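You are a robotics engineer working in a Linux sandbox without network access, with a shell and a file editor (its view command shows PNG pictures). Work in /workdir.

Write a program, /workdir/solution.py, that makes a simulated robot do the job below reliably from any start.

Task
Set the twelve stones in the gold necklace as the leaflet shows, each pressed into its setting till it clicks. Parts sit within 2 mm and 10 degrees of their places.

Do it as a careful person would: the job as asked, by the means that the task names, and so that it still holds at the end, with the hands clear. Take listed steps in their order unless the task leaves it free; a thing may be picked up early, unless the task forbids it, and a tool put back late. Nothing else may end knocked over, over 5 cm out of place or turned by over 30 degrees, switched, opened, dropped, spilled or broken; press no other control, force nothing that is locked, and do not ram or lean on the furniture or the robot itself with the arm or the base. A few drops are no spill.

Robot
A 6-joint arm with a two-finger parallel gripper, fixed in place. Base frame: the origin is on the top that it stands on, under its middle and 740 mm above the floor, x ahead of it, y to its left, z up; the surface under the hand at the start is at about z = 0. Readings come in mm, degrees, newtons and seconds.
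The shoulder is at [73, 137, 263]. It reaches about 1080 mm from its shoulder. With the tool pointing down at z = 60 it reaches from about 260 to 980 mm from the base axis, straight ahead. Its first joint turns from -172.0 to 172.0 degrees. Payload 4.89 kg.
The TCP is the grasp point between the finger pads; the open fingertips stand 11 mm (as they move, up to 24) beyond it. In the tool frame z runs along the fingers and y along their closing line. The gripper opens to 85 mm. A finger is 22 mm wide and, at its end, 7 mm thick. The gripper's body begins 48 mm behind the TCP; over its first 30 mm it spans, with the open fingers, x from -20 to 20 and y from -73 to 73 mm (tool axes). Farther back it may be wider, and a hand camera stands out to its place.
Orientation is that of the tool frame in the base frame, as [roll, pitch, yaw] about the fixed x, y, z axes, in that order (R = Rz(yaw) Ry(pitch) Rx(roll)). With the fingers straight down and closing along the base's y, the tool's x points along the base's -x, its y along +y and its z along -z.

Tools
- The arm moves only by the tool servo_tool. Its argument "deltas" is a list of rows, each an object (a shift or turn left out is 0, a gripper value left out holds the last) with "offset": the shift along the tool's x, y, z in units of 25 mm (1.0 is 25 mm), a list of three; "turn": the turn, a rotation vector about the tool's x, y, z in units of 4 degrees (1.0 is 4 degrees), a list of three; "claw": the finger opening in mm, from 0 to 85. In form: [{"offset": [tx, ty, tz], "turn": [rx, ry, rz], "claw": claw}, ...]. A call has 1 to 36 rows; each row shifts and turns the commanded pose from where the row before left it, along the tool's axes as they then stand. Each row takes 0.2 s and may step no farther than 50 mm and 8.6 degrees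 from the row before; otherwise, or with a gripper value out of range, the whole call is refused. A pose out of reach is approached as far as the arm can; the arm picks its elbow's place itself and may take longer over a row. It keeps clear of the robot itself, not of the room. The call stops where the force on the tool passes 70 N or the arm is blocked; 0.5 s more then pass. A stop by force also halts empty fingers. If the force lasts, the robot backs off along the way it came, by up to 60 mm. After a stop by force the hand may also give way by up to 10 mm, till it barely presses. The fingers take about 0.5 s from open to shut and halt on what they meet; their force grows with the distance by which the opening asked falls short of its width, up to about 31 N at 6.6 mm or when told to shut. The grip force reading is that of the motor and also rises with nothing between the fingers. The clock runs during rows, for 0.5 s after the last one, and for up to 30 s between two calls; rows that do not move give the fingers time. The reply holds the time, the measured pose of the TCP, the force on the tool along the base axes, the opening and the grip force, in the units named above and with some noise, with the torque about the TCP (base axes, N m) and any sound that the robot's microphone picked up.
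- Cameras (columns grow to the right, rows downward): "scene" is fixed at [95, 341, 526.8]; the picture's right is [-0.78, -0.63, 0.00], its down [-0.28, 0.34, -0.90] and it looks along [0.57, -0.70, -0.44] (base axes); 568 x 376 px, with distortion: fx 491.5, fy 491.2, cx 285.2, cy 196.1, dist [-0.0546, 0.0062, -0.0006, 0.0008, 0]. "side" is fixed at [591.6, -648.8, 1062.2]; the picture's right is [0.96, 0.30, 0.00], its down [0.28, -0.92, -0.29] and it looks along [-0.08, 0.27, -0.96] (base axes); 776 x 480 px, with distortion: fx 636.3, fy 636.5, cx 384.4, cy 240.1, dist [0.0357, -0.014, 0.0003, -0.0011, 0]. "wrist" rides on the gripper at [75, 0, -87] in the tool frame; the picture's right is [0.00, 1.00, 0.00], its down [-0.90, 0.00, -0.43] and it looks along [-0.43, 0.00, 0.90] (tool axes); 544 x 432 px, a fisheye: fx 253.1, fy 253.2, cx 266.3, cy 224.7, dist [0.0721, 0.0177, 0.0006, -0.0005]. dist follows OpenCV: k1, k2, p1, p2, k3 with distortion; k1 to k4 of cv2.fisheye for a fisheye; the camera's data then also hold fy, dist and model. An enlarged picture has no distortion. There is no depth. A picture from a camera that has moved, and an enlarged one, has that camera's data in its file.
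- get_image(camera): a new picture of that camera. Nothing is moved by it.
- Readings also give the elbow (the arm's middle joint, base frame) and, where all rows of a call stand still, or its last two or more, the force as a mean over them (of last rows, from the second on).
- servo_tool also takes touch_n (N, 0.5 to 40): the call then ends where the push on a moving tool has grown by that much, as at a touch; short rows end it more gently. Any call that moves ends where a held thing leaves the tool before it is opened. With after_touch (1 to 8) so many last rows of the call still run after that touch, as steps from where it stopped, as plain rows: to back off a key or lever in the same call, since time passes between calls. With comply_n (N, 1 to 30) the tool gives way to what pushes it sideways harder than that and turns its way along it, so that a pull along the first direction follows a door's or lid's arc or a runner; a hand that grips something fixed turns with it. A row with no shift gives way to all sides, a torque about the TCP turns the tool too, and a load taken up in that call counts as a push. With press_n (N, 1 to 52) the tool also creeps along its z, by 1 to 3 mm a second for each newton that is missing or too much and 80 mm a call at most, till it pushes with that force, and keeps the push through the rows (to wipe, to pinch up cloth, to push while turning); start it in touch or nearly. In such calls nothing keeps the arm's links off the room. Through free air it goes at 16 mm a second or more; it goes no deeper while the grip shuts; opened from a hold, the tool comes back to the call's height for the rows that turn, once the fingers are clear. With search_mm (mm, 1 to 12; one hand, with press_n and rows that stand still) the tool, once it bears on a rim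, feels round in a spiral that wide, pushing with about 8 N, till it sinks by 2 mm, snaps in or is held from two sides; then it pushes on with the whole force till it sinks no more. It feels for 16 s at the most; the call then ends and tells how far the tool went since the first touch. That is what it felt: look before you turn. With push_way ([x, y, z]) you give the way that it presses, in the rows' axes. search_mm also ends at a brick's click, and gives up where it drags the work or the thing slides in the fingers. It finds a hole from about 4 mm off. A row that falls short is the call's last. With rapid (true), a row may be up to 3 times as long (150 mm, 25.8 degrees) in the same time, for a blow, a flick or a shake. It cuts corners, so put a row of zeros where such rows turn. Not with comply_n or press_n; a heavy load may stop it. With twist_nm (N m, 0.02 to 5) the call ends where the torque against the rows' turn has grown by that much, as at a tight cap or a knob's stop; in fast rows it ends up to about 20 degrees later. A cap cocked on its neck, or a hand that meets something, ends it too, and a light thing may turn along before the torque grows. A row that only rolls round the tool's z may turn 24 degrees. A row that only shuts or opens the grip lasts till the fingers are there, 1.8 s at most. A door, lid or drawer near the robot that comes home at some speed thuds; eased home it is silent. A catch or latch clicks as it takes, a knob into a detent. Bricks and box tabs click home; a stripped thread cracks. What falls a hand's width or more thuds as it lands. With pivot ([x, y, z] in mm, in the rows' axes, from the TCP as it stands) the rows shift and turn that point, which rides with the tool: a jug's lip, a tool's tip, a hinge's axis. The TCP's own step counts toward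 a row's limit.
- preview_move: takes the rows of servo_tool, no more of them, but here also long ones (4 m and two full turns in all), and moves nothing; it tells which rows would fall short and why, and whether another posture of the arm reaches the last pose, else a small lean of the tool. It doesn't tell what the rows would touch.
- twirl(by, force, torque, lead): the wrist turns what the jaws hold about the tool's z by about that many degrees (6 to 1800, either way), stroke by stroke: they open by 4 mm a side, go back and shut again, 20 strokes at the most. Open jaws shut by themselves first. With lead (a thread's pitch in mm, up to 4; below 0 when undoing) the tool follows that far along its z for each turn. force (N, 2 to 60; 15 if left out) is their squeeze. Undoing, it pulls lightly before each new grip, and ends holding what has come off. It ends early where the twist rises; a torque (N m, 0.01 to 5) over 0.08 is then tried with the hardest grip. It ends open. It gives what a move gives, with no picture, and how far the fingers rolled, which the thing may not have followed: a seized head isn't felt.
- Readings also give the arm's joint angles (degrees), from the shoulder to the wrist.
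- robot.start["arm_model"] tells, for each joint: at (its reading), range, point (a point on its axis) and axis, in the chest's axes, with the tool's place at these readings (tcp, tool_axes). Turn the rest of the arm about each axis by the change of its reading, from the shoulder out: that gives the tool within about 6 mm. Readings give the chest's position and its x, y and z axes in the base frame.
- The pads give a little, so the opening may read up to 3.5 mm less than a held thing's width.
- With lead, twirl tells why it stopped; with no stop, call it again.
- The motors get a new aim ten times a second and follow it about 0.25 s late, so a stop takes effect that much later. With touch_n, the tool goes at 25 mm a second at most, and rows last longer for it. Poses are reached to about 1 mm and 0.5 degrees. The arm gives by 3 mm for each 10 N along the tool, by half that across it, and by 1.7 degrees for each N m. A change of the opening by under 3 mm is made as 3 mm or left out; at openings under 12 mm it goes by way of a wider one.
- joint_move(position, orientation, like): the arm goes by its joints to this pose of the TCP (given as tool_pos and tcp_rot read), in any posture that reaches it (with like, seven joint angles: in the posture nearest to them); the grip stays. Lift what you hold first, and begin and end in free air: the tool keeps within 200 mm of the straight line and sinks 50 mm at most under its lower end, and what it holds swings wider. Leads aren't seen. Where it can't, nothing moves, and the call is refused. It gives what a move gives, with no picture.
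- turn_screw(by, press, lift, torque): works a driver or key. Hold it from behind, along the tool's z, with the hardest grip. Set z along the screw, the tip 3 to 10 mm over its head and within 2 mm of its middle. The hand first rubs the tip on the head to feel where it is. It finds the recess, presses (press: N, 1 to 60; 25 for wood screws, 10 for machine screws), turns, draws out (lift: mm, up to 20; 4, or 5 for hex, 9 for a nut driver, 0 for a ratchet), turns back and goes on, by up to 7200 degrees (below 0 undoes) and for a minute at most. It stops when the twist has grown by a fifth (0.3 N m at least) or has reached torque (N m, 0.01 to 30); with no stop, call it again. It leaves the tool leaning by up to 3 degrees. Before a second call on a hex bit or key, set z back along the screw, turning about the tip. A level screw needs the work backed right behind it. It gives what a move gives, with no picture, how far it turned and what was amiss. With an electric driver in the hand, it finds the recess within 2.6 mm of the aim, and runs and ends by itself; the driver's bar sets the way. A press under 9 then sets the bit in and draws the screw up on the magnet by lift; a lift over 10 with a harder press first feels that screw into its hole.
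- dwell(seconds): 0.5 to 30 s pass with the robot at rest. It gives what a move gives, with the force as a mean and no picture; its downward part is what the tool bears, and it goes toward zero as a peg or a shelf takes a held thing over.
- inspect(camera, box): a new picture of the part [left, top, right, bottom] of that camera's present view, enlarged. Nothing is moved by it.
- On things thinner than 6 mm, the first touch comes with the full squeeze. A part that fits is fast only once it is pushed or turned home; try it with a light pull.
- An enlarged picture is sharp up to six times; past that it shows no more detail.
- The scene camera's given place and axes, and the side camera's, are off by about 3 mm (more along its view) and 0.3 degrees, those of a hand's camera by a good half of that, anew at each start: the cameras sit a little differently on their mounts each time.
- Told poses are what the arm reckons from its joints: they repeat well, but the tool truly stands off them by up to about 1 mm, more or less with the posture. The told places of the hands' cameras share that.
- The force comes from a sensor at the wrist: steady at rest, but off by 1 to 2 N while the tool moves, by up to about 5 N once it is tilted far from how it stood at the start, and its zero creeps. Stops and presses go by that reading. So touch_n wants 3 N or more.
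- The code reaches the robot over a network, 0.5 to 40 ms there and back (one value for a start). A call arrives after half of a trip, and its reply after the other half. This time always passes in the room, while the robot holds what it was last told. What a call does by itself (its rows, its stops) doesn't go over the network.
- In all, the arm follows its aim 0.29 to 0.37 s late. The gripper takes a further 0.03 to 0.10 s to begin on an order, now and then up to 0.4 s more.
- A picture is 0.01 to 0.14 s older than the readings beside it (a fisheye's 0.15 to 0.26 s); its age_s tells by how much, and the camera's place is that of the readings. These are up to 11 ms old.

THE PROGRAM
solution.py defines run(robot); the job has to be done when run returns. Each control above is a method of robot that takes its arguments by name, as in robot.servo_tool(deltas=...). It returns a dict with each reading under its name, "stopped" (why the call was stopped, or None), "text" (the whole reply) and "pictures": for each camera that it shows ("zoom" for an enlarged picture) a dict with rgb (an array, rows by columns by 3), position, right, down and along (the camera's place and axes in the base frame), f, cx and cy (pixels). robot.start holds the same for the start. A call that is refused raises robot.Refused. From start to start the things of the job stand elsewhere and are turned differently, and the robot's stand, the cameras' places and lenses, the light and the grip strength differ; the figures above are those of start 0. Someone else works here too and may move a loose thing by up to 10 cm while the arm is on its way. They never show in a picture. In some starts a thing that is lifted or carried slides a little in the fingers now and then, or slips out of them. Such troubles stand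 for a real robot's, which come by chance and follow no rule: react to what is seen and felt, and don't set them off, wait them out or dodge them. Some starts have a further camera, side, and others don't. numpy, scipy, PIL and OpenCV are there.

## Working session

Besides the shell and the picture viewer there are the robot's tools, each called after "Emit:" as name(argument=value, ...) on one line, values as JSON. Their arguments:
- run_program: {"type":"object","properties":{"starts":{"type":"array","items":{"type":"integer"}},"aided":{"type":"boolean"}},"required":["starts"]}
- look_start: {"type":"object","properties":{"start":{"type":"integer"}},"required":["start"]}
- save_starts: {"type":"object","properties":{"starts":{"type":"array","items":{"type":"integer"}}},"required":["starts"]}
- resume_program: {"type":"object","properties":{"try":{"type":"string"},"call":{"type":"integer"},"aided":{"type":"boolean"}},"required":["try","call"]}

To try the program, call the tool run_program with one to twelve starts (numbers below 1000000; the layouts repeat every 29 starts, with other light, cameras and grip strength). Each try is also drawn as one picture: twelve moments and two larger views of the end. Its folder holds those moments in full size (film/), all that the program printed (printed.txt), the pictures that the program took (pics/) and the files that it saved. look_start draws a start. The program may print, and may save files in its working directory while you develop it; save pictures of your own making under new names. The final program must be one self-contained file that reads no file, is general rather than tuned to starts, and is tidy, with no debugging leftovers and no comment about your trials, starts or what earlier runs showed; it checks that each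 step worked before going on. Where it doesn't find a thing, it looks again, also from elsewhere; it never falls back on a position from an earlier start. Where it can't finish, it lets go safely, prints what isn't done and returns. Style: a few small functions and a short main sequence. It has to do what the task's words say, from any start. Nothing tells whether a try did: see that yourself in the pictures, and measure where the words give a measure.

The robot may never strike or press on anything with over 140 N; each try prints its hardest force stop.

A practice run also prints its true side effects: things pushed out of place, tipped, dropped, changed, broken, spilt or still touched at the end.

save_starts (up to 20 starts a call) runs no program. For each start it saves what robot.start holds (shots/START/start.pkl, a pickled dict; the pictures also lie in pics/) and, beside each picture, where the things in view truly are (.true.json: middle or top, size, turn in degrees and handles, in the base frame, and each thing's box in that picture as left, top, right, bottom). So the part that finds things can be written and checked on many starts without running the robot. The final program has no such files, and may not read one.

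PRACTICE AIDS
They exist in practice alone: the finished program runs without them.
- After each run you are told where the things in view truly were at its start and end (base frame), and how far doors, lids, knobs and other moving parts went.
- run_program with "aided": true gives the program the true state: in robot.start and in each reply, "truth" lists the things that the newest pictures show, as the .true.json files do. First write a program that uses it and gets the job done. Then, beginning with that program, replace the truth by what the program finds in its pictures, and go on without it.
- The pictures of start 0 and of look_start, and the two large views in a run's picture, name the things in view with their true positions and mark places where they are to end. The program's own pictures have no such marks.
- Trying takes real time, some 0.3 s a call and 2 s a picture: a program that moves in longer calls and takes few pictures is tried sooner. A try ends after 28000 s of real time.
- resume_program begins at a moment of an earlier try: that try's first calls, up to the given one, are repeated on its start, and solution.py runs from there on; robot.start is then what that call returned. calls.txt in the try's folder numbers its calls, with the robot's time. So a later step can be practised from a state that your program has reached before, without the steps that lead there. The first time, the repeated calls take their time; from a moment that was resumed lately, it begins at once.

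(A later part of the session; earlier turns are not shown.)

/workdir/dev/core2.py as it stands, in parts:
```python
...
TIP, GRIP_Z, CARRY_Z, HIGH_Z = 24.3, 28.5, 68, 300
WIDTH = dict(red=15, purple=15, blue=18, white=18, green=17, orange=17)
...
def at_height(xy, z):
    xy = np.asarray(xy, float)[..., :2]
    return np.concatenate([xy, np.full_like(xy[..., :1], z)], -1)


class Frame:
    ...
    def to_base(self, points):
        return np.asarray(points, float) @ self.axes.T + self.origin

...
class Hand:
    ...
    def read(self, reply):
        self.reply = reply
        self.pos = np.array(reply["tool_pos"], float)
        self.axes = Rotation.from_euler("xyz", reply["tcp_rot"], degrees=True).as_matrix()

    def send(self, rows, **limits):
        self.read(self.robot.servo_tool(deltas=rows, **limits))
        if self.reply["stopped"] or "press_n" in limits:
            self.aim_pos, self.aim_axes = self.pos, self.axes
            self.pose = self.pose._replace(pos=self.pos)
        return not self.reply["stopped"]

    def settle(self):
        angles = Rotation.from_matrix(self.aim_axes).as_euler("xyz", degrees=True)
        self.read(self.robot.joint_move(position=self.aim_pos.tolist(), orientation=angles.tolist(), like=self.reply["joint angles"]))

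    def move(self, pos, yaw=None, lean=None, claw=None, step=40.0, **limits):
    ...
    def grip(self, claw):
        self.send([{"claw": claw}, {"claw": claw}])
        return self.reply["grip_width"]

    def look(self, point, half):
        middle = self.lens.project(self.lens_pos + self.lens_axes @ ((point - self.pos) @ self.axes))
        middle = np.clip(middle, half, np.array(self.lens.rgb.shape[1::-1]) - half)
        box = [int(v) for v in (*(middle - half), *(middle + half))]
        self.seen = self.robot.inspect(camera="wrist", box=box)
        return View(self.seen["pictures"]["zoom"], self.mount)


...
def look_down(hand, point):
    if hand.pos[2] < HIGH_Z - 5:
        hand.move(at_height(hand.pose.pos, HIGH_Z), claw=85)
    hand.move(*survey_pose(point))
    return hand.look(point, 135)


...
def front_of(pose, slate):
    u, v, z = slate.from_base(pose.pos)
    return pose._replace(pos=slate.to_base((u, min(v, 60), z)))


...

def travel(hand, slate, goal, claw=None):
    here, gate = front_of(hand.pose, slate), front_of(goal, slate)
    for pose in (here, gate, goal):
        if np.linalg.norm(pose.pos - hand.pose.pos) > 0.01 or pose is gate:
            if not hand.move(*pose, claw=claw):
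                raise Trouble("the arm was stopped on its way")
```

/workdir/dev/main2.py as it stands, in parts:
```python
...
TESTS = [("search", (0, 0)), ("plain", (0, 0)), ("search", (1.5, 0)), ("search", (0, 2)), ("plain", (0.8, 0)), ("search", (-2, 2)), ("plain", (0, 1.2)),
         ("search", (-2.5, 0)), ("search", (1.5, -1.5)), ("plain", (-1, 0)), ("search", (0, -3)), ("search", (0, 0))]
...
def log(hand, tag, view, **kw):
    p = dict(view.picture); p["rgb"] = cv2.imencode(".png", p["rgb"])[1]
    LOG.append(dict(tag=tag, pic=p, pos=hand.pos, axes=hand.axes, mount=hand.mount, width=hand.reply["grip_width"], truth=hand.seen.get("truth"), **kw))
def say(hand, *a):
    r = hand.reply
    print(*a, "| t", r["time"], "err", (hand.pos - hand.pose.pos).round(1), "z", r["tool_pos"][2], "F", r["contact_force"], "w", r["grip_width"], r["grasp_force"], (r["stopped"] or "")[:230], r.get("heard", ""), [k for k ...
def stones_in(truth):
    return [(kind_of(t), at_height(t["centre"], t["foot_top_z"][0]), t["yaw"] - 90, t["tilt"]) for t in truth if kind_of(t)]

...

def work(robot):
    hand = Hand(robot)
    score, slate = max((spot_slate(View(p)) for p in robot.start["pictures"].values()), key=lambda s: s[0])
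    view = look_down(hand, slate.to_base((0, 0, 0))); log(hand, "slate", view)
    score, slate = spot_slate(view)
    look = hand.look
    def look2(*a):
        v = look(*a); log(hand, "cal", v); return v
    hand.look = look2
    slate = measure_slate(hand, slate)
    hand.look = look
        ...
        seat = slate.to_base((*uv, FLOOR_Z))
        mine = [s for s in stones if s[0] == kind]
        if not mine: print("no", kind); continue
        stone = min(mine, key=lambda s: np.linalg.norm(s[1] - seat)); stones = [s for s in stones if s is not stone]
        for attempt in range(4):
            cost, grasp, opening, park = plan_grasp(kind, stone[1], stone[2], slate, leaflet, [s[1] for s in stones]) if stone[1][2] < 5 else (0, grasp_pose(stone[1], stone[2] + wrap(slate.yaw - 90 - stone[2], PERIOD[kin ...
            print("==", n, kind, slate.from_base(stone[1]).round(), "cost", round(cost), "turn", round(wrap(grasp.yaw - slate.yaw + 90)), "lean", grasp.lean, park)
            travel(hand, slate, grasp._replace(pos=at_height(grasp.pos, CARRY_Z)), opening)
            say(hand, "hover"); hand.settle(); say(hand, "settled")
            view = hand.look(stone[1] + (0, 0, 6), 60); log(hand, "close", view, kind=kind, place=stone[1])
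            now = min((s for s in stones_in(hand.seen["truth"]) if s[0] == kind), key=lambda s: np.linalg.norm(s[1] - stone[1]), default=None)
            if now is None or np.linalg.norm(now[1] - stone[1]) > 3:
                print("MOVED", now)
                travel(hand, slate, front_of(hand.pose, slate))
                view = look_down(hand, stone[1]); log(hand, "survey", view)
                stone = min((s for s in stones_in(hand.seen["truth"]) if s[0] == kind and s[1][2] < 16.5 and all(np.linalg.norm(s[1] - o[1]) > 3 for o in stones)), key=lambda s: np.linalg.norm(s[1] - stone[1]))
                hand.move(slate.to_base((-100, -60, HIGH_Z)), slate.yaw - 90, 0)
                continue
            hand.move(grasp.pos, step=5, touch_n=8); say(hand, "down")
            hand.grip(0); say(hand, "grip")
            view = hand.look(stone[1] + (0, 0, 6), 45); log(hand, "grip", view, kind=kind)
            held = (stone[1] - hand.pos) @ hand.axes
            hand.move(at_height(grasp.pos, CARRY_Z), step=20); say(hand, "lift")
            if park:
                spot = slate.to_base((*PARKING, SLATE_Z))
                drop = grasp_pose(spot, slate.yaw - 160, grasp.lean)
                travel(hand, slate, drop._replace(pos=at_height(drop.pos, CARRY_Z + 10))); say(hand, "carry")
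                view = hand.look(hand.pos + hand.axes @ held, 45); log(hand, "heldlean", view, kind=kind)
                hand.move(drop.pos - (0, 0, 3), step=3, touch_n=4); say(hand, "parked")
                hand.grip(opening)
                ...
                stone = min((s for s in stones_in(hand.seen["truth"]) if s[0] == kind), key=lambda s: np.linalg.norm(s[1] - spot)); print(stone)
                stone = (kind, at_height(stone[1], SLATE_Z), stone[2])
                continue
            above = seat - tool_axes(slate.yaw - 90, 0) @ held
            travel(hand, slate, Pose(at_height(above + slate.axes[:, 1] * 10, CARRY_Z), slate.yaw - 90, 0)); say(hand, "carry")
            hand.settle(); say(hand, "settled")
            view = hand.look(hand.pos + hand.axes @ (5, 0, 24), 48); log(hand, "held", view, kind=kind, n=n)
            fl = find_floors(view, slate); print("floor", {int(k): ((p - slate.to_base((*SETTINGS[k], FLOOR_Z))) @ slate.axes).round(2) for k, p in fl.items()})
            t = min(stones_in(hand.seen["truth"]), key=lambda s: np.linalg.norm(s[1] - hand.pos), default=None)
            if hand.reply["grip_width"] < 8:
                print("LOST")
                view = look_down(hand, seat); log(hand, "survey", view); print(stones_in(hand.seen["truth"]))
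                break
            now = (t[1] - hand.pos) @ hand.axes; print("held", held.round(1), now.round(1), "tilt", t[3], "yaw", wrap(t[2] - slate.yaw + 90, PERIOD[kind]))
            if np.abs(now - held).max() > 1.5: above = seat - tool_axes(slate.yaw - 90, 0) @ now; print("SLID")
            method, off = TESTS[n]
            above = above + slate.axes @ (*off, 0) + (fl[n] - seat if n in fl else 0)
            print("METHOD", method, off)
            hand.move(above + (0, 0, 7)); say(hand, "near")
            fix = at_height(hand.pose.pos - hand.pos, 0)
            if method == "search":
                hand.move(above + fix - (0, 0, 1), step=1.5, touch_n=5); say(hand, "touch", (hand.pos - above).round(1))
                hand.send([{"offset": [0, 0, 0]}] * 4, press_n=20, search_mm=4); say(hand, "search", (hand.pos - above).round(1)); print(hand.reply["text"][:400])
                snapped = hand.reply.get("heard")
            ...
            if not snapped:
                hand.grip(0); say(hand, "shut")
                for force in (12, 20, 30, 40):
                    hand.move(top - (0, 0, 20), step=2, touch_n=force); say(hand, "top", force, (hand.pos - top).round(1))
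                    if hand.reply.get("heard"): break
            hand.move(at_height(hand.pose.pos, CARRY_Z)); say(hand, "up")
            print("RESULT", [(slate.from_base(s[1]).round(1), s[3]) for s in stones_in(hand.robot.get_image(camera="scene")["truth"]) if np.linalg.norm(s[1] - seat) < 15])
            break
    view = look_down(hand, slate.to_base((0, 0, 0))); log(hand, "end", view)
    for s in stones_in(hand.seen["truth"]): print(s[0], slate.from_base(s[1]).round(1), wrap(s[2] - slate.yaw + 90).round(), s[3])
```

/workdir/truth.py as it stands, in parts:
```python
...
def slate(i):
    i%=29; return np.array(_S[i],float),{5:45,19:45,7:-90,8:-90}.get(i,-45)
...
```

```bash
cd /workdir; grep -v -E "^(time|tool_pos|tcp_rot|contact_f|mean force|moment|grip_w|grasp_f|joint|elbow|carry|lift|grip|hover|survey)" runs/009_start1/printed.txt | sed 's/the force on the tool changed by as much as was asked; the commanded pose now lies on the row.s line, as far along as the tool got/TOUCH/; s/the commanded pose is now the measured one/CM/' | cut -c1-230
```

```text
cal 36 [ 6.3620e+02 -2.5547e+02  3.1513e+02  5.4000e-01 -6.6000e-01 -4.0000e+00
 -5.0000e-02 -6.0000e-02 -4.0000e-02] 0.24
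leaflet [ 73.5 158.    7.8] 70.0
12 stones
== 0 red [-192.    1.    0.] cost 1 turn -5 lean 0 False
settled | t 39.5 err [ 0.2 -0.1  0. ] z 68.0 F [-0.7, -0.4, -0.7] w 24.3 0.0   []
down | t 41.9 err [ 0.2 -0.2  0.1] z 28.6 F [-0.5, -0.4, -0.2] w 24.3 0.1   []
settled | t 46.9 err [ 0.1 -0.  -0.3] z 67.7 F [-0.7, 0.0, -0.4] w 14.7 39.9   []
floor {0: array([-0.98,  0.97, -0.  ])}
held [ 0.   0.2 28.7] [-0.1 -0.5 28.7] tilt 0 yaw -0.12525759424369198
METHOD search (0, 0)
near | t 48.0 err [-0.1  0.4 -0.3] z 52.6 F [-0.2, 0.6, 0.0] w 14.7 39.9   []
touch [0.  0.4 1.4] | t 49.8 err [0. 0. 0.] z 47.3 F [-0.6, -0.4, 0.9] w 14.7 39.5 stopped in row 7: TOUCH  []
search [-0.5 -0.2 -0. ] | t 56.9 err [0. 0. 0.] z 45.9 F [-0.4, 0.9, 0.3] w 14.7 40.4 stopped in row 4: it sank and bears again, or is held from two sides; CM snap []
the tool went since the first touch: [-0.9, -0.5,
ease [-0.5 -0.2 -0. ] | t 58.1 err [0. 0. 0.] z 45.9 F [-0.9, 0.8, 2.5] w 14.7 39.9   []
open | t 59.3 err [-0.1  0.  -0.9] z 45.0 F [-0.4, -0.1, -0.3] w 23.1 0.0   []
up | t 60.2 err [-0.5  0.6 -1.1] z 61.2 F [-0.6, -0.2, -0.5] w 23.1 0.0   []
up | t 61.2 err [-0.4 -0.2 -0.9] z 67.1 F [-0.6, 0.5, -0.5] w 23.1 0.0   []
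RESULT [(array([ -0.6, -33.7,  18. ]), 0)]
== 1 blue [192.   4.   0.] cost 0 turn 2 lean 0 False
settled | t 63.8 err [-0.1  0.1 -0.4] z 67.6 F [-0.9, 0.5, 0.4] w 28.5 0.1   []
down | t 66.2 err [0.1 0.3 0.5] z 29.0 F [-0.6, 0.3, 0.3] w 28.5 0.3   []
settled | t 71.4 err [ 0.  -0.3 -0.2] z 67.8 F [-0.2, 0.3, 0.2] w 18.0 40.3   []
floor {1: array([-0.73,  0.24, -0.  ])}
held [ 0.3 -0.1 29.2] [-0.4 -0.3 28.8] tilt 0 yaw -0.12525759424369198
METHOD plain (0, 0)
near | t 72.6 err [-0.5  0.3  0.4] z 53.8 F [-0.1, 0.7, 0.1] w 18.0 39.7   []
touch [ 0.1 -0.1  1.6] | t 74.7 err [0. 0. 0.] z 48.0 F [-1.1, 0.4, 1.9] w 18.0 40.0 stopped in row 8: TOUCH  []
open | t 75.9 err [0. 0. 0.] z 48.0 F [-0.3, 0.1, 0.6] w 26.4 0.0   []
up | t 76.9 err [-0.2 -0.4 -0.3] z 62.0 F [-0.7, -0.1, -0.8] w 26.4 0.1   []
shut | t 78.1 err [-0.2 -0.4 -0.3] z 62.0 F [-0.6, 0.3, -1.3] w 0.0 29.9   []
top 12 [-0.1 -0.3  0.6] | t 80.1 err [0. 0. 0.] z 54.9 F [-0.6, 0.3, 1.3] w 0.0 30.6 stopped in row 8: TOUCH  []
top 20 [-0.1 -0.7  0.6] | t 81.8 err [0. 0. 0.] z 54.9 F [-0.7, 0.0, 1.4] w 0.0 29.6 stopped in row 6: TOUCH  []
top 30 [-0.1 -0.3  0.5] | t 83.9 err [0. 0. 0.] z 54.8 F [-0.6, 0.1, 3.0] w 0.0 29.6 stopped in row 8: TOUCH  []
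top 40 [-0.3 -1.2 -0.5] | t 86.5 err [0. 0. 0.] z 53.8 F [-1.4, 0.4, 6.0] w 0.0 30.1 stopped in row 10: TOUCH snap []
up | t 87.5 err [ 0.5  1.6 -0.8] z 67.2 F [-0.5, 0.3, -0.2] w 0.0 29.2   []
RESULT [(array([-38.7, -23.8,  18. ]), 0)]
== 2 blue [ 247. -104.    0.] cost 0 turn -1 lean 0 False
settled | t 90.7 err [-0.3  0.1 -0.4] z 67.6 F [-0.2, 0.3, 0.4] w 27.9 0.1   []
down | t 93.1 err [-0.3 -0.2  0.6] z 29.1 F [-0.8, 0.2, 0.4] w 27.9 0.0   []
settled | t 98.4 err [0.1 0.3 0.4] z 68.4 F [-0.6, -0.3, -0.2] w 18.0 40.0   []
floor {2: array([-1.  ,  0.22, -0.  ])}
held [-0.3 -0.  29.4] [-0.5 -0.2 29.4] tilt 0 yaw -0.12525759424369198
METHOD search (1.5, 0)
near | t 99.5 err [-0.1  0.1 -0.2] z 53.4 F [0.1, 0.3, 0.0] w 18.0 40.4   []
touch [-0.7  0.7  1.5] | t 101.3 err [0. 0. 0.] z 48.1 F [-1.9, 0.5, 0.5] w 18.0 39.7 stopped in row 6: TOUCH  []
search [-2.8  1.1 -0. ] | t 107.1 err [0. 0. 0.] z 46.6 F [0.2, -0.7, 0.6] w 18.0 39.8 stopped in row 4: it sank and bears again, or is held from two sides; CM snap []
the tool went since the first touch: [-1.9, 0.6, -1
ease [-2.8  1.1 -0. ] | t 108.3 err [0. 0. 0.] z 46.6 F [-0.6, 0.1, 2.5] w 18.0 39.3   []
open | t 109.5 err [ 0.   0.  -0.9] z 45.7 F [-0.1, -0.1, 0.3] w 26.4 0.1   []
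up | t 110.5 err [-0.5  0.3 -0.8] z 61.5 F [-0.3, 0.1, -1.1] w 26.4 0.0   []
up | t 111.5 err [-0.4  0.4 -1.2] z 66.8 F [-0.3, 0.2, -0.7] w 26.4 0.1   []
RESULT [(array([ 36.2, -23.9,  18. ]), 0)]
== 3 green [176. -37.   0.] cost 1 turn -10 lean 0 False
settled | t 114.0 err [-0.1  0.1  0.3] z 68.3 F [-0.2, 0.6, -0.1] w 26.4 0.0   []
down | t 116.4 err [-0.1 -0.4  0.3] z 28.8 F [-0.3, 0.5, 0.3] w 26.4 0.0   []
settled | t 121.8 err [-0.  -0.2  0.4] z 68.4 F [0.1, -0.1, 0.0] w 16.8 39.4   []
floor {3: array([-0.84,  0.33, -0.  ])}
held [-0.4  0.4 28.9] [-0.5 -0.7 29.4] tilt 0 yaw -0.12525759424369198
METHOD search (0, 2)
near | t 122.9 err [-0.1 -0.2 -0.2] z 52.9 F [-0.1, 0.4, -0.1] w 16.8 40.1   []
touch [-0.9 -0.7  3.1] | t 124.4 err [0. 0. 0.] z 49.2 F [-3.0, -0.8, -0.3] w 16.8 39.1 stopped in row 5: TOUCH  []
search [-2.5 -0.8  0.2] | t 130.3 err [0. 0. 0.] z 46.3 F [0.0, 0.2, 0.3] w 16.8 40.2 stopped in row 4: it sank and bears again, or is held from two sides; CM snap []
the tool went since the first touch: [-1.5, -0.1, -
ease [-2.5 -0.8  0.2] | t 131.5 err [0. 0. 0.] z 46.3 F [-0.8, 0.7, 2.7] w 16.8 39.7   []
open | t 132.7 err [-0.2  0.  -1.3] z 45.0 F [-0.3, 0.1, -0.1] w 24.9 0.0   []
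up | t 133.7 err [-0.6 -0.1 -0.7] z 61.6 F [-0.7, 0.2, -0.6] w 24.9 0.1   []
up | t 134.7 err [-0.6  0.2 -0.8] z 67.2 F [-0.7, 0.3, -0.9] w 24.9 0.1   []
RESULT [(array([-67.6,   2.5,  18. ]), 0)]
== 4 green [-311.  -82.    0.] cost 1 turn -6 lean 0 False
settled | t 137.7 err [ 0.2 -0.4 -0.1] z 67.9 F [-0.2, -0.2, -0.5] w 27.9 0.0   []
down | t 140.1 err [0.  0.1 0.8] z 29.3 F [-1.0, 0.2, 0.9] w 27.9 0.1   []
settled | t 146.1 err [ 0.3  0.  -0.5] z 67.5 F [-0.9, 0.3, 0.0] w 16.8 40.0   []
floor {4: array([-1.54, -0.45, -0.  ])}
held [ 0.1 -0.1 29.3] [-0.1  0.  29.5] tilt 0 yaw -0.12525759424374883
METHOD plain (0.8, 0)
near | t 147.2 err [0.2 0.2 0.1] z 53.6 F [-0.2, 0.6, 0.1] w 16.8 39.6   []
touch [-0.1  0.7  1.2] | t 149.3 err [0. 0. 0.] z 47.7 F [-1.0, 0.9, 0.7] w 16.8 39.9 stopped in row 8: TOUCH  []
open | t 150.5 err [ 0.1 -1.1  0.1] z 47.8 F [-0.2, 0.2, 0.2] w 24.9 0.1   []
up | t 151.4 err [ 0.1 -0.8 -0.3] z 62.0 F [-0.2, 0.0, -0.8] w 24.9 0.0   []
shut | t 152.6 err [ 0.1 -0.8 -0.3] z 62.0 F [-0.1, 0.2, -0.7] w 0.0 32.4   []
top 12 [ 0.5 -1.   1. ] | t 154.8 err [0. 0. 0.] z 55.3 F [-0.6, 0.0, 2.0] w 0.0 32.0 stopped in row 8: TOUCH  []
top 20 [ 0.5 -1.3 -0.3] | t 156.7 err [0. 0. 0.] z 54.0 F [-0.6, -0.1, 0.1] w 0.0 32.3 stopped in row 7: TOUCH snap []
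up | t 157.7 err [-0.3  0.3 -0.1] z 67.9 F [-0.8, 0.2, -0.8] w 0.0 32.7   []
RESULT [(array([64.6,  1.5, 18. ]), 0)]
== 5 white [-166.  -97.    0.] cost 0 turn 2 lean 0 False
settled | t 160.7 err [-0.5 -0.5 -0.2] z 67.8 F [0.0, -0.3, -0.1] w 27.9 0.0   []
down | t 163.1 err [-0.3  0.   0.6] z 29.1 F [-0.5, 0.4, 0.2] w 27.9 0.2   []
settled | t 168.1 err [0.1 0.  0.2] z 68.2 F [-0.9, -0.1, -0.1] w 17.7 40.1   []
floor {5: array([-0.73, -0.03, -0.  ])}
held [-0.2 -0.2 29.1] [-0.5 -0.5 29.2] tilt 0 yaw -0.12525759424374883
METHOD search (-2, 2)
near | t 169.2 err [-0.3  0.4 -0.1] z 53.2 F [0.2, 0.1, 0.0] w 17.7 39.9   []
touch [ 0.3 -1.9  1.7] | t 171.0 err [0. 0. 0.] z 48.0 F [-0.5, -0.1, 0.3] w 17.7 40.2 stopped in row 7: TOUCH  []
search [-0.1 -2.4  0.2] | t 174.7 err [0. 0. 0.] z 46.5 F [-1.1, 1.1, 1.7] w 17.7 39.6 stopped in row 4: it sank and bears again, or is held from two sides; CM snap []
the tool went since the first touch: [-0.2, -0.1, 
ease [-0.1 -2.4  0.2] | t 175.8 err [0. 0. 0.] z 46.5 F [-0.5, 1.0, 0.6] w 17.7 40.0   []
open | t 177.0 err [0. 0. 0.] z 46.5 F [-0.7, 0.7, 0.7] w 26.4 0.0   []
up | t 178.0 err [ 0.4 -0.1 -0.3] z 62.0 F [-0.1, 0.6, -0.7] w 26.4 0.0   []
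up | t 179.0 err [ 0.4 -0.1 -0.4] z 67.6 F [-0.3, 0.6, -0.5] w 26.4 0.1   []
RESULT [(array([-81. ,  38.6,  18. ]), 0)]
== 6 white [ 149. -116.    0.] cost 0 turn 0 lean 0 False
settled | t 182.0 err [-0.4  0.3 -0.5] z 67.5 F [-0.4, 1.2, 0.0] w 26.4 0.1   []
down | t 184.4 err [-0.4  0.3  0.5] z 29.0 F [-0.4, 0.6, 0.7] w 26.4 0.0   []
settled | t 189.4 err [-0.5  0.2  0.7] z 68.7 F [-0.7, -0.3, -0.1] w 17.7 40.0   []
floor {6: array([-1.89, -0.58, -0.  ])}
held [ 0.  -0.5 28.9] [ 0.7 -0.4 28.7] tilt 0 yaw -0.12525759424369198
METHOD plain (0, 1.2)
near | t 190.5 err [-0.   0.5 -0.2] z 52.9 F [-0.3, 0.5, -0.3] w 17.7 39.7   []
touch [-0.1 -0.4  1.5] | t 192.6 err [0. 0. 0.] z 47.6 F [-0.3, 0.3, 1.3] w 17.7 40.0 stopped in row 8: TOUCH  []
open | t 193.8 err [ 0.1  0.  -0.1] z 47.5 F [-0.5, 0.5, 0.5] w 26.4 0.1   []
up | t 194.8 err [-0.2  0.6 -0.2] z 62.1 F [-0.9, 0.5, -0.6] w 26.4 0.1   []
shut | t 196.0 err [-0.3  0.4 -0.1] z 62.2 F [-0.4, 0.3, -0.3] w 0.0 32.4   []
top 12 [-0.4  0.4  0.6] | t 198.1 err [0. 0. 0.] z 54.9 F [-0.7, 0.4, 1.6] w 0.0 32.0 stopped in row 8: TOUCH  []
top 20 [-0.2  0.4  0.5] | t 199.8 err [0. 0. 0.] z 54.8 F [-0.7, 0.8, 2.0] w 0.0 29.9 stopped in row 6: TOUCH  []
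top 30 [-0.1 -0.2 -0.3] | t 202.1 err [0. 0. 0.] z 54.0 F [-1.5, 0.7, 4.7] w 0.0 29.7 stopped in row 9: TOUCH snap []
up | t 203.1 err [ 0.2  0.2 -1.7] z 66.3 F [-0.6, 0.7, -0.6] w 0.0 32.0   []
RESULT [(array([78.1, 37.5, 18. ]), 0)]
== 7 orange [ -60. -212.    0.] cost 4 turn -36 lean 0 False
settled | t 206.3 err [-0.1  0.2  0.5] z 68.5 F [-0.8, 0.6, -0.4] w 26.7 0.0   []
down | t 208.7 err [-0.2  0.3 -0.1] z 28.4 F [-0.6, 0.8, 0.4] w 26.7 0.0   []
settled | t 213.7 err [-0.1 -0.5 -0.4] z 67.6 F [-0.8, 0.7, 0.0] w 16.8 39.6   []
floor {7: array([-1.99,  0.12, -0.  ])}
held [-0.3 -0.4 28.5] [-0.5 -0.2 28.6] tilt 0 yaw -0.12525759424369198
METHOD search (-2.5, 0)
near | t 214.8 err [ 0.4 -0.3  0. ] z 52.7 F [-0.4, 0.7, 0.7] w 16.8 40.2   []
touch [-0.6  0.2  3.2] | t 216.6 err [0. 0. 0.] z 48.9 F [-0.3, 0.7, 0.9] w 16.8 39.8 stopped in row 7: TOUCH  []
search [ 2.1 -1.1  0. ] | t 222.7 err [0. 0. 0.] z 45.7 F [-0.7, 1.2, 0.9] w 16.8 40.1 stopped in row 4: it sank and bears again, or is held from two sides; CM snap []
the tool went since the first touch: [2.8, -1.4, 
ease [ 2.1 -1.1  0. ] | t 223.9 err [0. 0. 0.] z 45.7 F [-1.0, 1.4, 2.6] w 16.8 39.6   []
open | t 225.1 err [ 0.3 -0.4 -0.9] z 44.8 F [-0.2, 0.7, 0.3] w 24.9 0.0   []
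up | t 226.0 err [ 0.2 -0.1 -0.9] z 61.4 F [-0.7, 0.9, -0.6] w 24.9 0.1   []
up | t 227.0 err [-0.2  0.  -0.7] z 67.3 F [-0.2, 0.6, -0.6] w 24.9 0.1   []
RESULT [(array([ -2.1, -73.3,  18. ]), 0)]
== 8 purple [-166.  -45.    0.] cost 3 turn 31 lean 0 False
settled | t 229.6 err [-0.1 -0.3 -0.2] z 67.8 F [-0.1, 0.4, 0.1] w 24.9 0.0   []
down | t 232.1 err [ 0.1 -0.3  0.2] z 28.7 F [-0.4, 0.8, 0.7] w 24.9 0.0   []
settled | t 237.0 err [ 0.3  0.2 -0.1] z 67.9 F [-0.6, 0.7, 0.2] w 14.7 40.0   []
floor {8: array([-2.02,  0.51, -0.  ])}
held [-0.4  0.2 28.8] [-0.  -0.4 28.9] tilt 0 yaw -0.12525759424369198
METHOD search (1.5, -1.5)
near | t 238.1 err [-0.3  0.3  0. ] z 53.0 F [-0.1, 0.7, 0.3] w 14.7 39.9   []
touch [-0.1  0.3  3.2] | t 239.8 err [0. 0. 0.] z 49.2 F [-1.0, 1.0, 0.7] w 14.7 40.6 stopped in row 6: TOUCH  []
search [-0.5  2.1  0.1] | t 244.0 err [0. 0. 0.] z 46.1 F [-0.8, -0.1, 1.6] w 14.7 39.8 stopped in row 4: it sank and bears again, or is held from two sides; CM snap []
the tool went since the first touch: [-0.2, 2.1, -3
ease [-0.5  2.1  0.1] | t 245.2 err [0. 0. 0.] z 46.1 F [-0.6, 0.1, 0.7] w 14.7 40.6   []
open | t 246.2 err [ 0.   0.  -0.1] z 46.0 F [-0.6, 0.2, 0.4] w 23.1 0.0   []
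up | t 247.2 err [-0.2 -0.  -0.3] z 62.0 F [-0.4, 0.2, -0.3] w 23.1 0.0   []
up | t 248.2 err [-0.3  0.4  0. ] z 68.0 F [-0.2, 0.5, -0.7] w 23.1 0.1   []
RESULT [(array([-41.6, -66.2,  18. ]), 0)]
== 9 purple [-175.   59.    0.] cost 3 turn -27 lean 0 False
settled | t 250.8 err [ 0.1  0.1 -0.4] z 67.6 F [-0.2, 0.1, -0.1] w 23.1 0.1   []
down | t 253.2 err [0.1 0.1 0.3] z 28.8 F [-0.8, 0.8, 0.5] w 23.1 0.0   []
settled | t 258.6 err [ 0.1  0.1 -0.1] z 67.9 F [-0.8, 0.8, -0.3] w 14.7 39.7   []
floor {9: array([-2.37,  0.17, -0.  ])}
held [ 0.   0.  28.8] [ 1.1 -0.1 28.9] tilt 0 yaw -0.12525759424369198
METHOD plain (-1, 0)
near | t 259.7 err [ 0.2 -0.1 -0. ] z 53.0 F [0.0, 0.8, 0.3] w 14.7 40.1   []
touch [ 0.5 -0.6  1.9] | t 262.0 err [0. 0. 0.] z 47.9 F [-0.1, 1.0, 1.0] w 14.7 39.7 stopped in row 9: TOUCH  []
open | t 263.2 err [0.1 0.  0. ] z 47.9 F [-0.8, 0.8, 0.1] w 23.1 0.1   []
up | t 264.2 err [-0.6  0.1 -0.6] z 61.7 F [-0.7, 0.7, -0.8] w 23.1 0.0   []
shut | t 265.4 err [-0.6  0.2 -0.6] z 61.7 F [-0.3, 0.7, -0.7] w 0.0 28.6   []
top 12 [0.3 0.  0.7] | t 267.5 err [0. 0. 0.] z 55.0 F [-0.8, 0.6, 1.5] w 0.0 29.1 stopped in row 8: TOUCH  []
top 20 [-0.1  0.2 -0.4] | t 269.4 err [0. 0. 0.] z 53.9 F [-0.6, 0.1, 0.9] w 0.0 29.3 stopped in row 7: TOUCH snap []
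up | t 270.4 err [-0.1  0.6 -0.8] z 67.2 F [-0.2, 0.7, -0.6] w 0.0 28.8   []
RESULT [(array([ 38.3, -67.1,  18. ]), 0)]
== 10 white [  24. -235.    0.] cost 0 turn -2 lean 0 False
settled | t 273.0 err [-0.1  0.3  0.1] z 68.1 F [-0.3, 0.7, -0.5] w 27.9 0.0   []
down | t 275.4 err [-0.1  0.2  0.4] z 28.9 F [-0.7, 0.4, 0.3] w 27.9 0.1   []
settled | t 280.6 err [ 0.1 -0.2  0.2] z 68.2 F [-0.8, 0.5, -0.5] w 17.7 40.1   []
floor {10: array([-1.45,  0.5 , -0.  ])}
held [ 0.1 -0.2 29. ] [-0.6 -0.5 29.2] tilt 0 yaw -0.12525759424374883
METHOD search (0, -3)
near | t 281.7 err [-0.3 -0.5 -0.1] z 53.1 F [-0.3, 1.0, 0.3] w 17.7 39.3   []
touch [1.3 1.6 1.8] | t 283.7 err [0. 0. 0.] z 48.0 F [0.2, 0.9, 0.8] w 17.7 39.8 stopped in row 7: TOUCH  []
search [2.4 2.4 1.3] | t 288.7 err [0. 0. 0.] z 47.5 F [-0.4, 0.4, 0.7] w 17.7 39.6 stopped in row 4: it sank and bears again, or is held from two sides; CM  []
the tool went since the first touch: [0.7, 0.6, 0
ease [2.3 2.4 1.2] | t 289.9 err [0. 0. 0.] z 47.4 F [-0.7, 0.8, 1.0] w 17.7 40.1   []
open | t 291.1 err [0. 0. 0.] z 47.4 F [-0.4, 0.7, -0.1] w 26.4 0.0   []
up | t 292.1 err [ 0.1  0.4 -0.2] z 62.1 F [-0.4, 0.7, -0.2] w 26.4 0.1   []
shut | t 293.3 err [ 0.1  0.4 -0.2] z 62.1 F [-0.4, 0.5, -0.6] w 0.0 32.4   []
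top 12 [-0.1  0.4  0.8] | t 295.3 err [0. 0. 0.] z 55.1 F [-0.3, 0.6, 1.9] w 0.0 32.1 stopped in row 8: TOUCH  []
top 20 [ 0.1  0.3 -0.2] | t 297.1 err [0. 0. 0.] z 54.1 F [0.0, 0.3, 1.7] w 0.0 31.8 stopped in row 6: TOUCH snap []
up | t 298.1 err [ 0.  -0.1 -0.8] z 67.2 F [-0.4, 0.3, -0.2] w 0.0 32.1   []
RESULT [(array([-76.9, -46.3,  18. ]), 0)]
== 11 white [356. -50.   0.] cost 49 turn -38 lean 15 True
settled | t 301.9 err [-0.2 -0.1  0.2] z 68.2 F [1.2, 1.0, -0.6] w 27.9 0.1   []
down | t 304.5 err [-0.2 -0.3 -0. ] z 27.8 F [0.8, 1.0, 0.2] w 27.9 0.1   []
parked | t 313.2 err [0. 0. 0.] z 44.1 F [0.9, 1.8, 0.5] w 18.0 39.7 stopped in row 14: TOUCH  []
('white', array([ 661., -231.,   16.]), 40.0, 0)
== 11 white [ 0. 35. 16.] cost 0 turn 175 lean 0 False
settled | t 320.2 err [-0.5 -0.6  0.3] z 68.3 F [-0.3, 0.7, 0.1] w 28.5 0.1   []
down | t 322.0 err [-0.3 -0.3  0.3] z 44.3 F [-0.6, 0.6, 0.4] w 28.5 0.1   []
settled | t 331.0 err [ 0.  -0.1 -0.5] z 67.5 F [-0.2, 1.4, -0.5] w 18.0 39.9   []
floor {11: array([-2.3 , -0.35, -0.  ])}
held [ 0.4  0.  28.9] [ 0.6 -0.5 28.5] tilt 0 yaw -0.12525759424369198
METHOD search (0, 0)
near | t 332.1 err [-0.3  0.4 -0.2] z 52.9 F [-0.6, 0.7, 0.7] w 18.0 39.8   []
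touch [ 0.1 -0.   1.2] | t 334.1 err [-0.1  0.4  2.2] z 47.3 F [-1.1, 1.2, 3.6] w 18.0 39.9   []
search [-0.1  0.6 -0.1] | t 338.7 err [0. 0. 0.] z 46.0 F [-0.8, 1.1, 1.7] w 18.0 40.3 stopped in row 4: it sank and bears again, or is held from two sides; CM snap []
the tool went since the first touch: [-0.3, 0.6, -1
ease [ 0.   0.6 -0.1] | t 339.9 err [0. 0. 0.] z 46.0 F [-0.5, 0.9, 0.6] w 18.0 40.0   []
open | t 341.0 err [0. 0. 0.] z 46.0 F [-0.6, 0.5, 0.7] w 26.4 0.0   []
up | t 342.0 err [-0.3  0.3  0.2] z 62.5 F [-0.8, 0.3, -0.7] w 26.4 0.0   []
up | t 343.0 err [-0.1  0.2  0.2] z 68.2 F [-0.7, 0.5, -0.5] w 26.4 0.0   []
RESULT [(array([ 73.7, -47.3,  18. ]), 0)]
white [-81.   38.6  18. ] -125.0 0
green [64.6  1.5 18. ] -91.0 0
blue [-39.4 -24.5  18. ] 84.0 0
red [ -2.  -33.7  18. ] -179.0 0
blue [ 35.5 -24.6  18. ] -154.0 0
green [-68.4   1.8  18. ] 180.0 0
white [ 73.7 -47.3  18. ] -0.0 0
white [-76.9 -46.3  18. ] -119.0 0
purple [ 38.3 -67.1  18. ] -0.0 0
orange [ -2.1 -73.3  18. ] 180.0 0
purple [-42.3 -66.9  18. ] 180.0 0
white [78.1 37.5 18. ] 30.0 0
```

```bash
cd /workdir; python3 - <<'EOF'
s=open('/workdir/dev/main2.py').read()
a=s.index("            method, off = TESTS[n]"); b=s.index("    view = look_down(hand, slate.to_base((0, 0, 0))); log(hand, \"end\"")
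s=s[:a]+'''            if n in fl:
                shift = at_height(fl[n] - seat, 0); above = above + shift; seat = seat + shift
            hand.move(above + (0, 0, 7))
            fix = at_height(hand.pose.pos - hand.pos, 0)
            hand.move(above + fix - (0, 0, 1), step=1.5, touch_n=5); say(hand, "touch", (hand.pos - above).round(1))
            hand.send([{"offset": [0, 0, 0]}] * 4, press_n=20, search_mm=4); say(hand, "search", (hand.pos - above).round(1))
            snapped = hand.reply.get("heard")
            hand.grip(WIDTH[kind] + 8); say(hand, "open")
            hand.move(at_height(above + slate.axes[:, 1] * 0, CARRY_Z)); say(hand, "up")
            view = hand.look(seat + (0, 0, 6), 60); log(hand, "set", view, kind=kind, place=seat, snapped=snapped)
            if not snapped:
                top = seat + (0, 0, 13 + 24.1)
                hand.move(top + (0, 0, 8), claw=0)
                hand.grip(0)
                for force in (20, 30, 40):
                    hand.move(top - (0, 0, 22), step=2.5, touch_n=force); say(hand, "top", force, (hand.pos - top).round(1))
                    if hand.reply.get("heard"): break
                hand.move(at_height(hand.pose.pos, CARRY_Z)); say(hand, "up")
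            break
'''+s[b:]
s=s.replace('''                view = look_down(hand, seat); log(hand, "survey", view); print(stones_in(hand.seen["truth"]))
                break''','''                view = look_down(hand, seat); log(hand, "survey", view); print(stones_in(hand.seen["truth"]))
                view = look_down(hand, stone[1]); log(hand, "survey", view); print(stones_in(hand.seen["truth"]))
                hand.move(slate.to_base((-100, -60, HIGH_Z)), slate.yaw - 90, 0)
                break''')
s=s.replace('''            hand.settle(); say(hand, "settled")
            view = hand.look(hand.pos + hand''','''            hand.settle()
            view = hand.look(hand.pos + hand''').replace('say(hand, "hover"); hand.settle(); say(hand, "settled")','hand.settle()')
s=s.replace('''            t = min(stones_in(hand.seen["truth"]), key=lambda s: np.linalg.norm(s[1] - hand.pos), default=None)''','''            t = min(stones_in(hand.seen["truth"]), key=lambda s: np.linalg.norm(s[1] - hand.pos), default=None)''')
s=s.replace('''            view = hand.look(stone[1] + (0, 0, 6), 45); log(hand, "grip", view, kind=kind)
''','')
s=s.replace('''    def look2(*a):''','''    def look2(*a):''')
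s=s.replace('''def travel''','def travel')
s=s.replace('''def work(robot):
    hand = Hand(robot)
''','''def travel(hand, slate, goal, claw=None):
    here, gate = front_of(hand.pose, slate), front_of(goal, slate)
    for pose in (here, gate, goal):
        if np.linalg.norm(pose.pos - hand.pose.pos) > 0.01 or pose is gate:
            if not hand.move(*pose, claw=claw):
                say(hand, "STOPPED ON THE WAY"); print(hand.reply["text"])
                view = hand.look(hand.pos, 135); log(hand, "stopped", view); print(stones_in(hand.seen["truth"]))
                hand.move(*pose, claw=claw)

def work(robot):
    hand = Hand(robot)
''')
open('/workdir/dev/main3.py','w').write(s)
EOF
cat dev/core2.py dev/main3.py > solution.py
```

```text
(no output)
```

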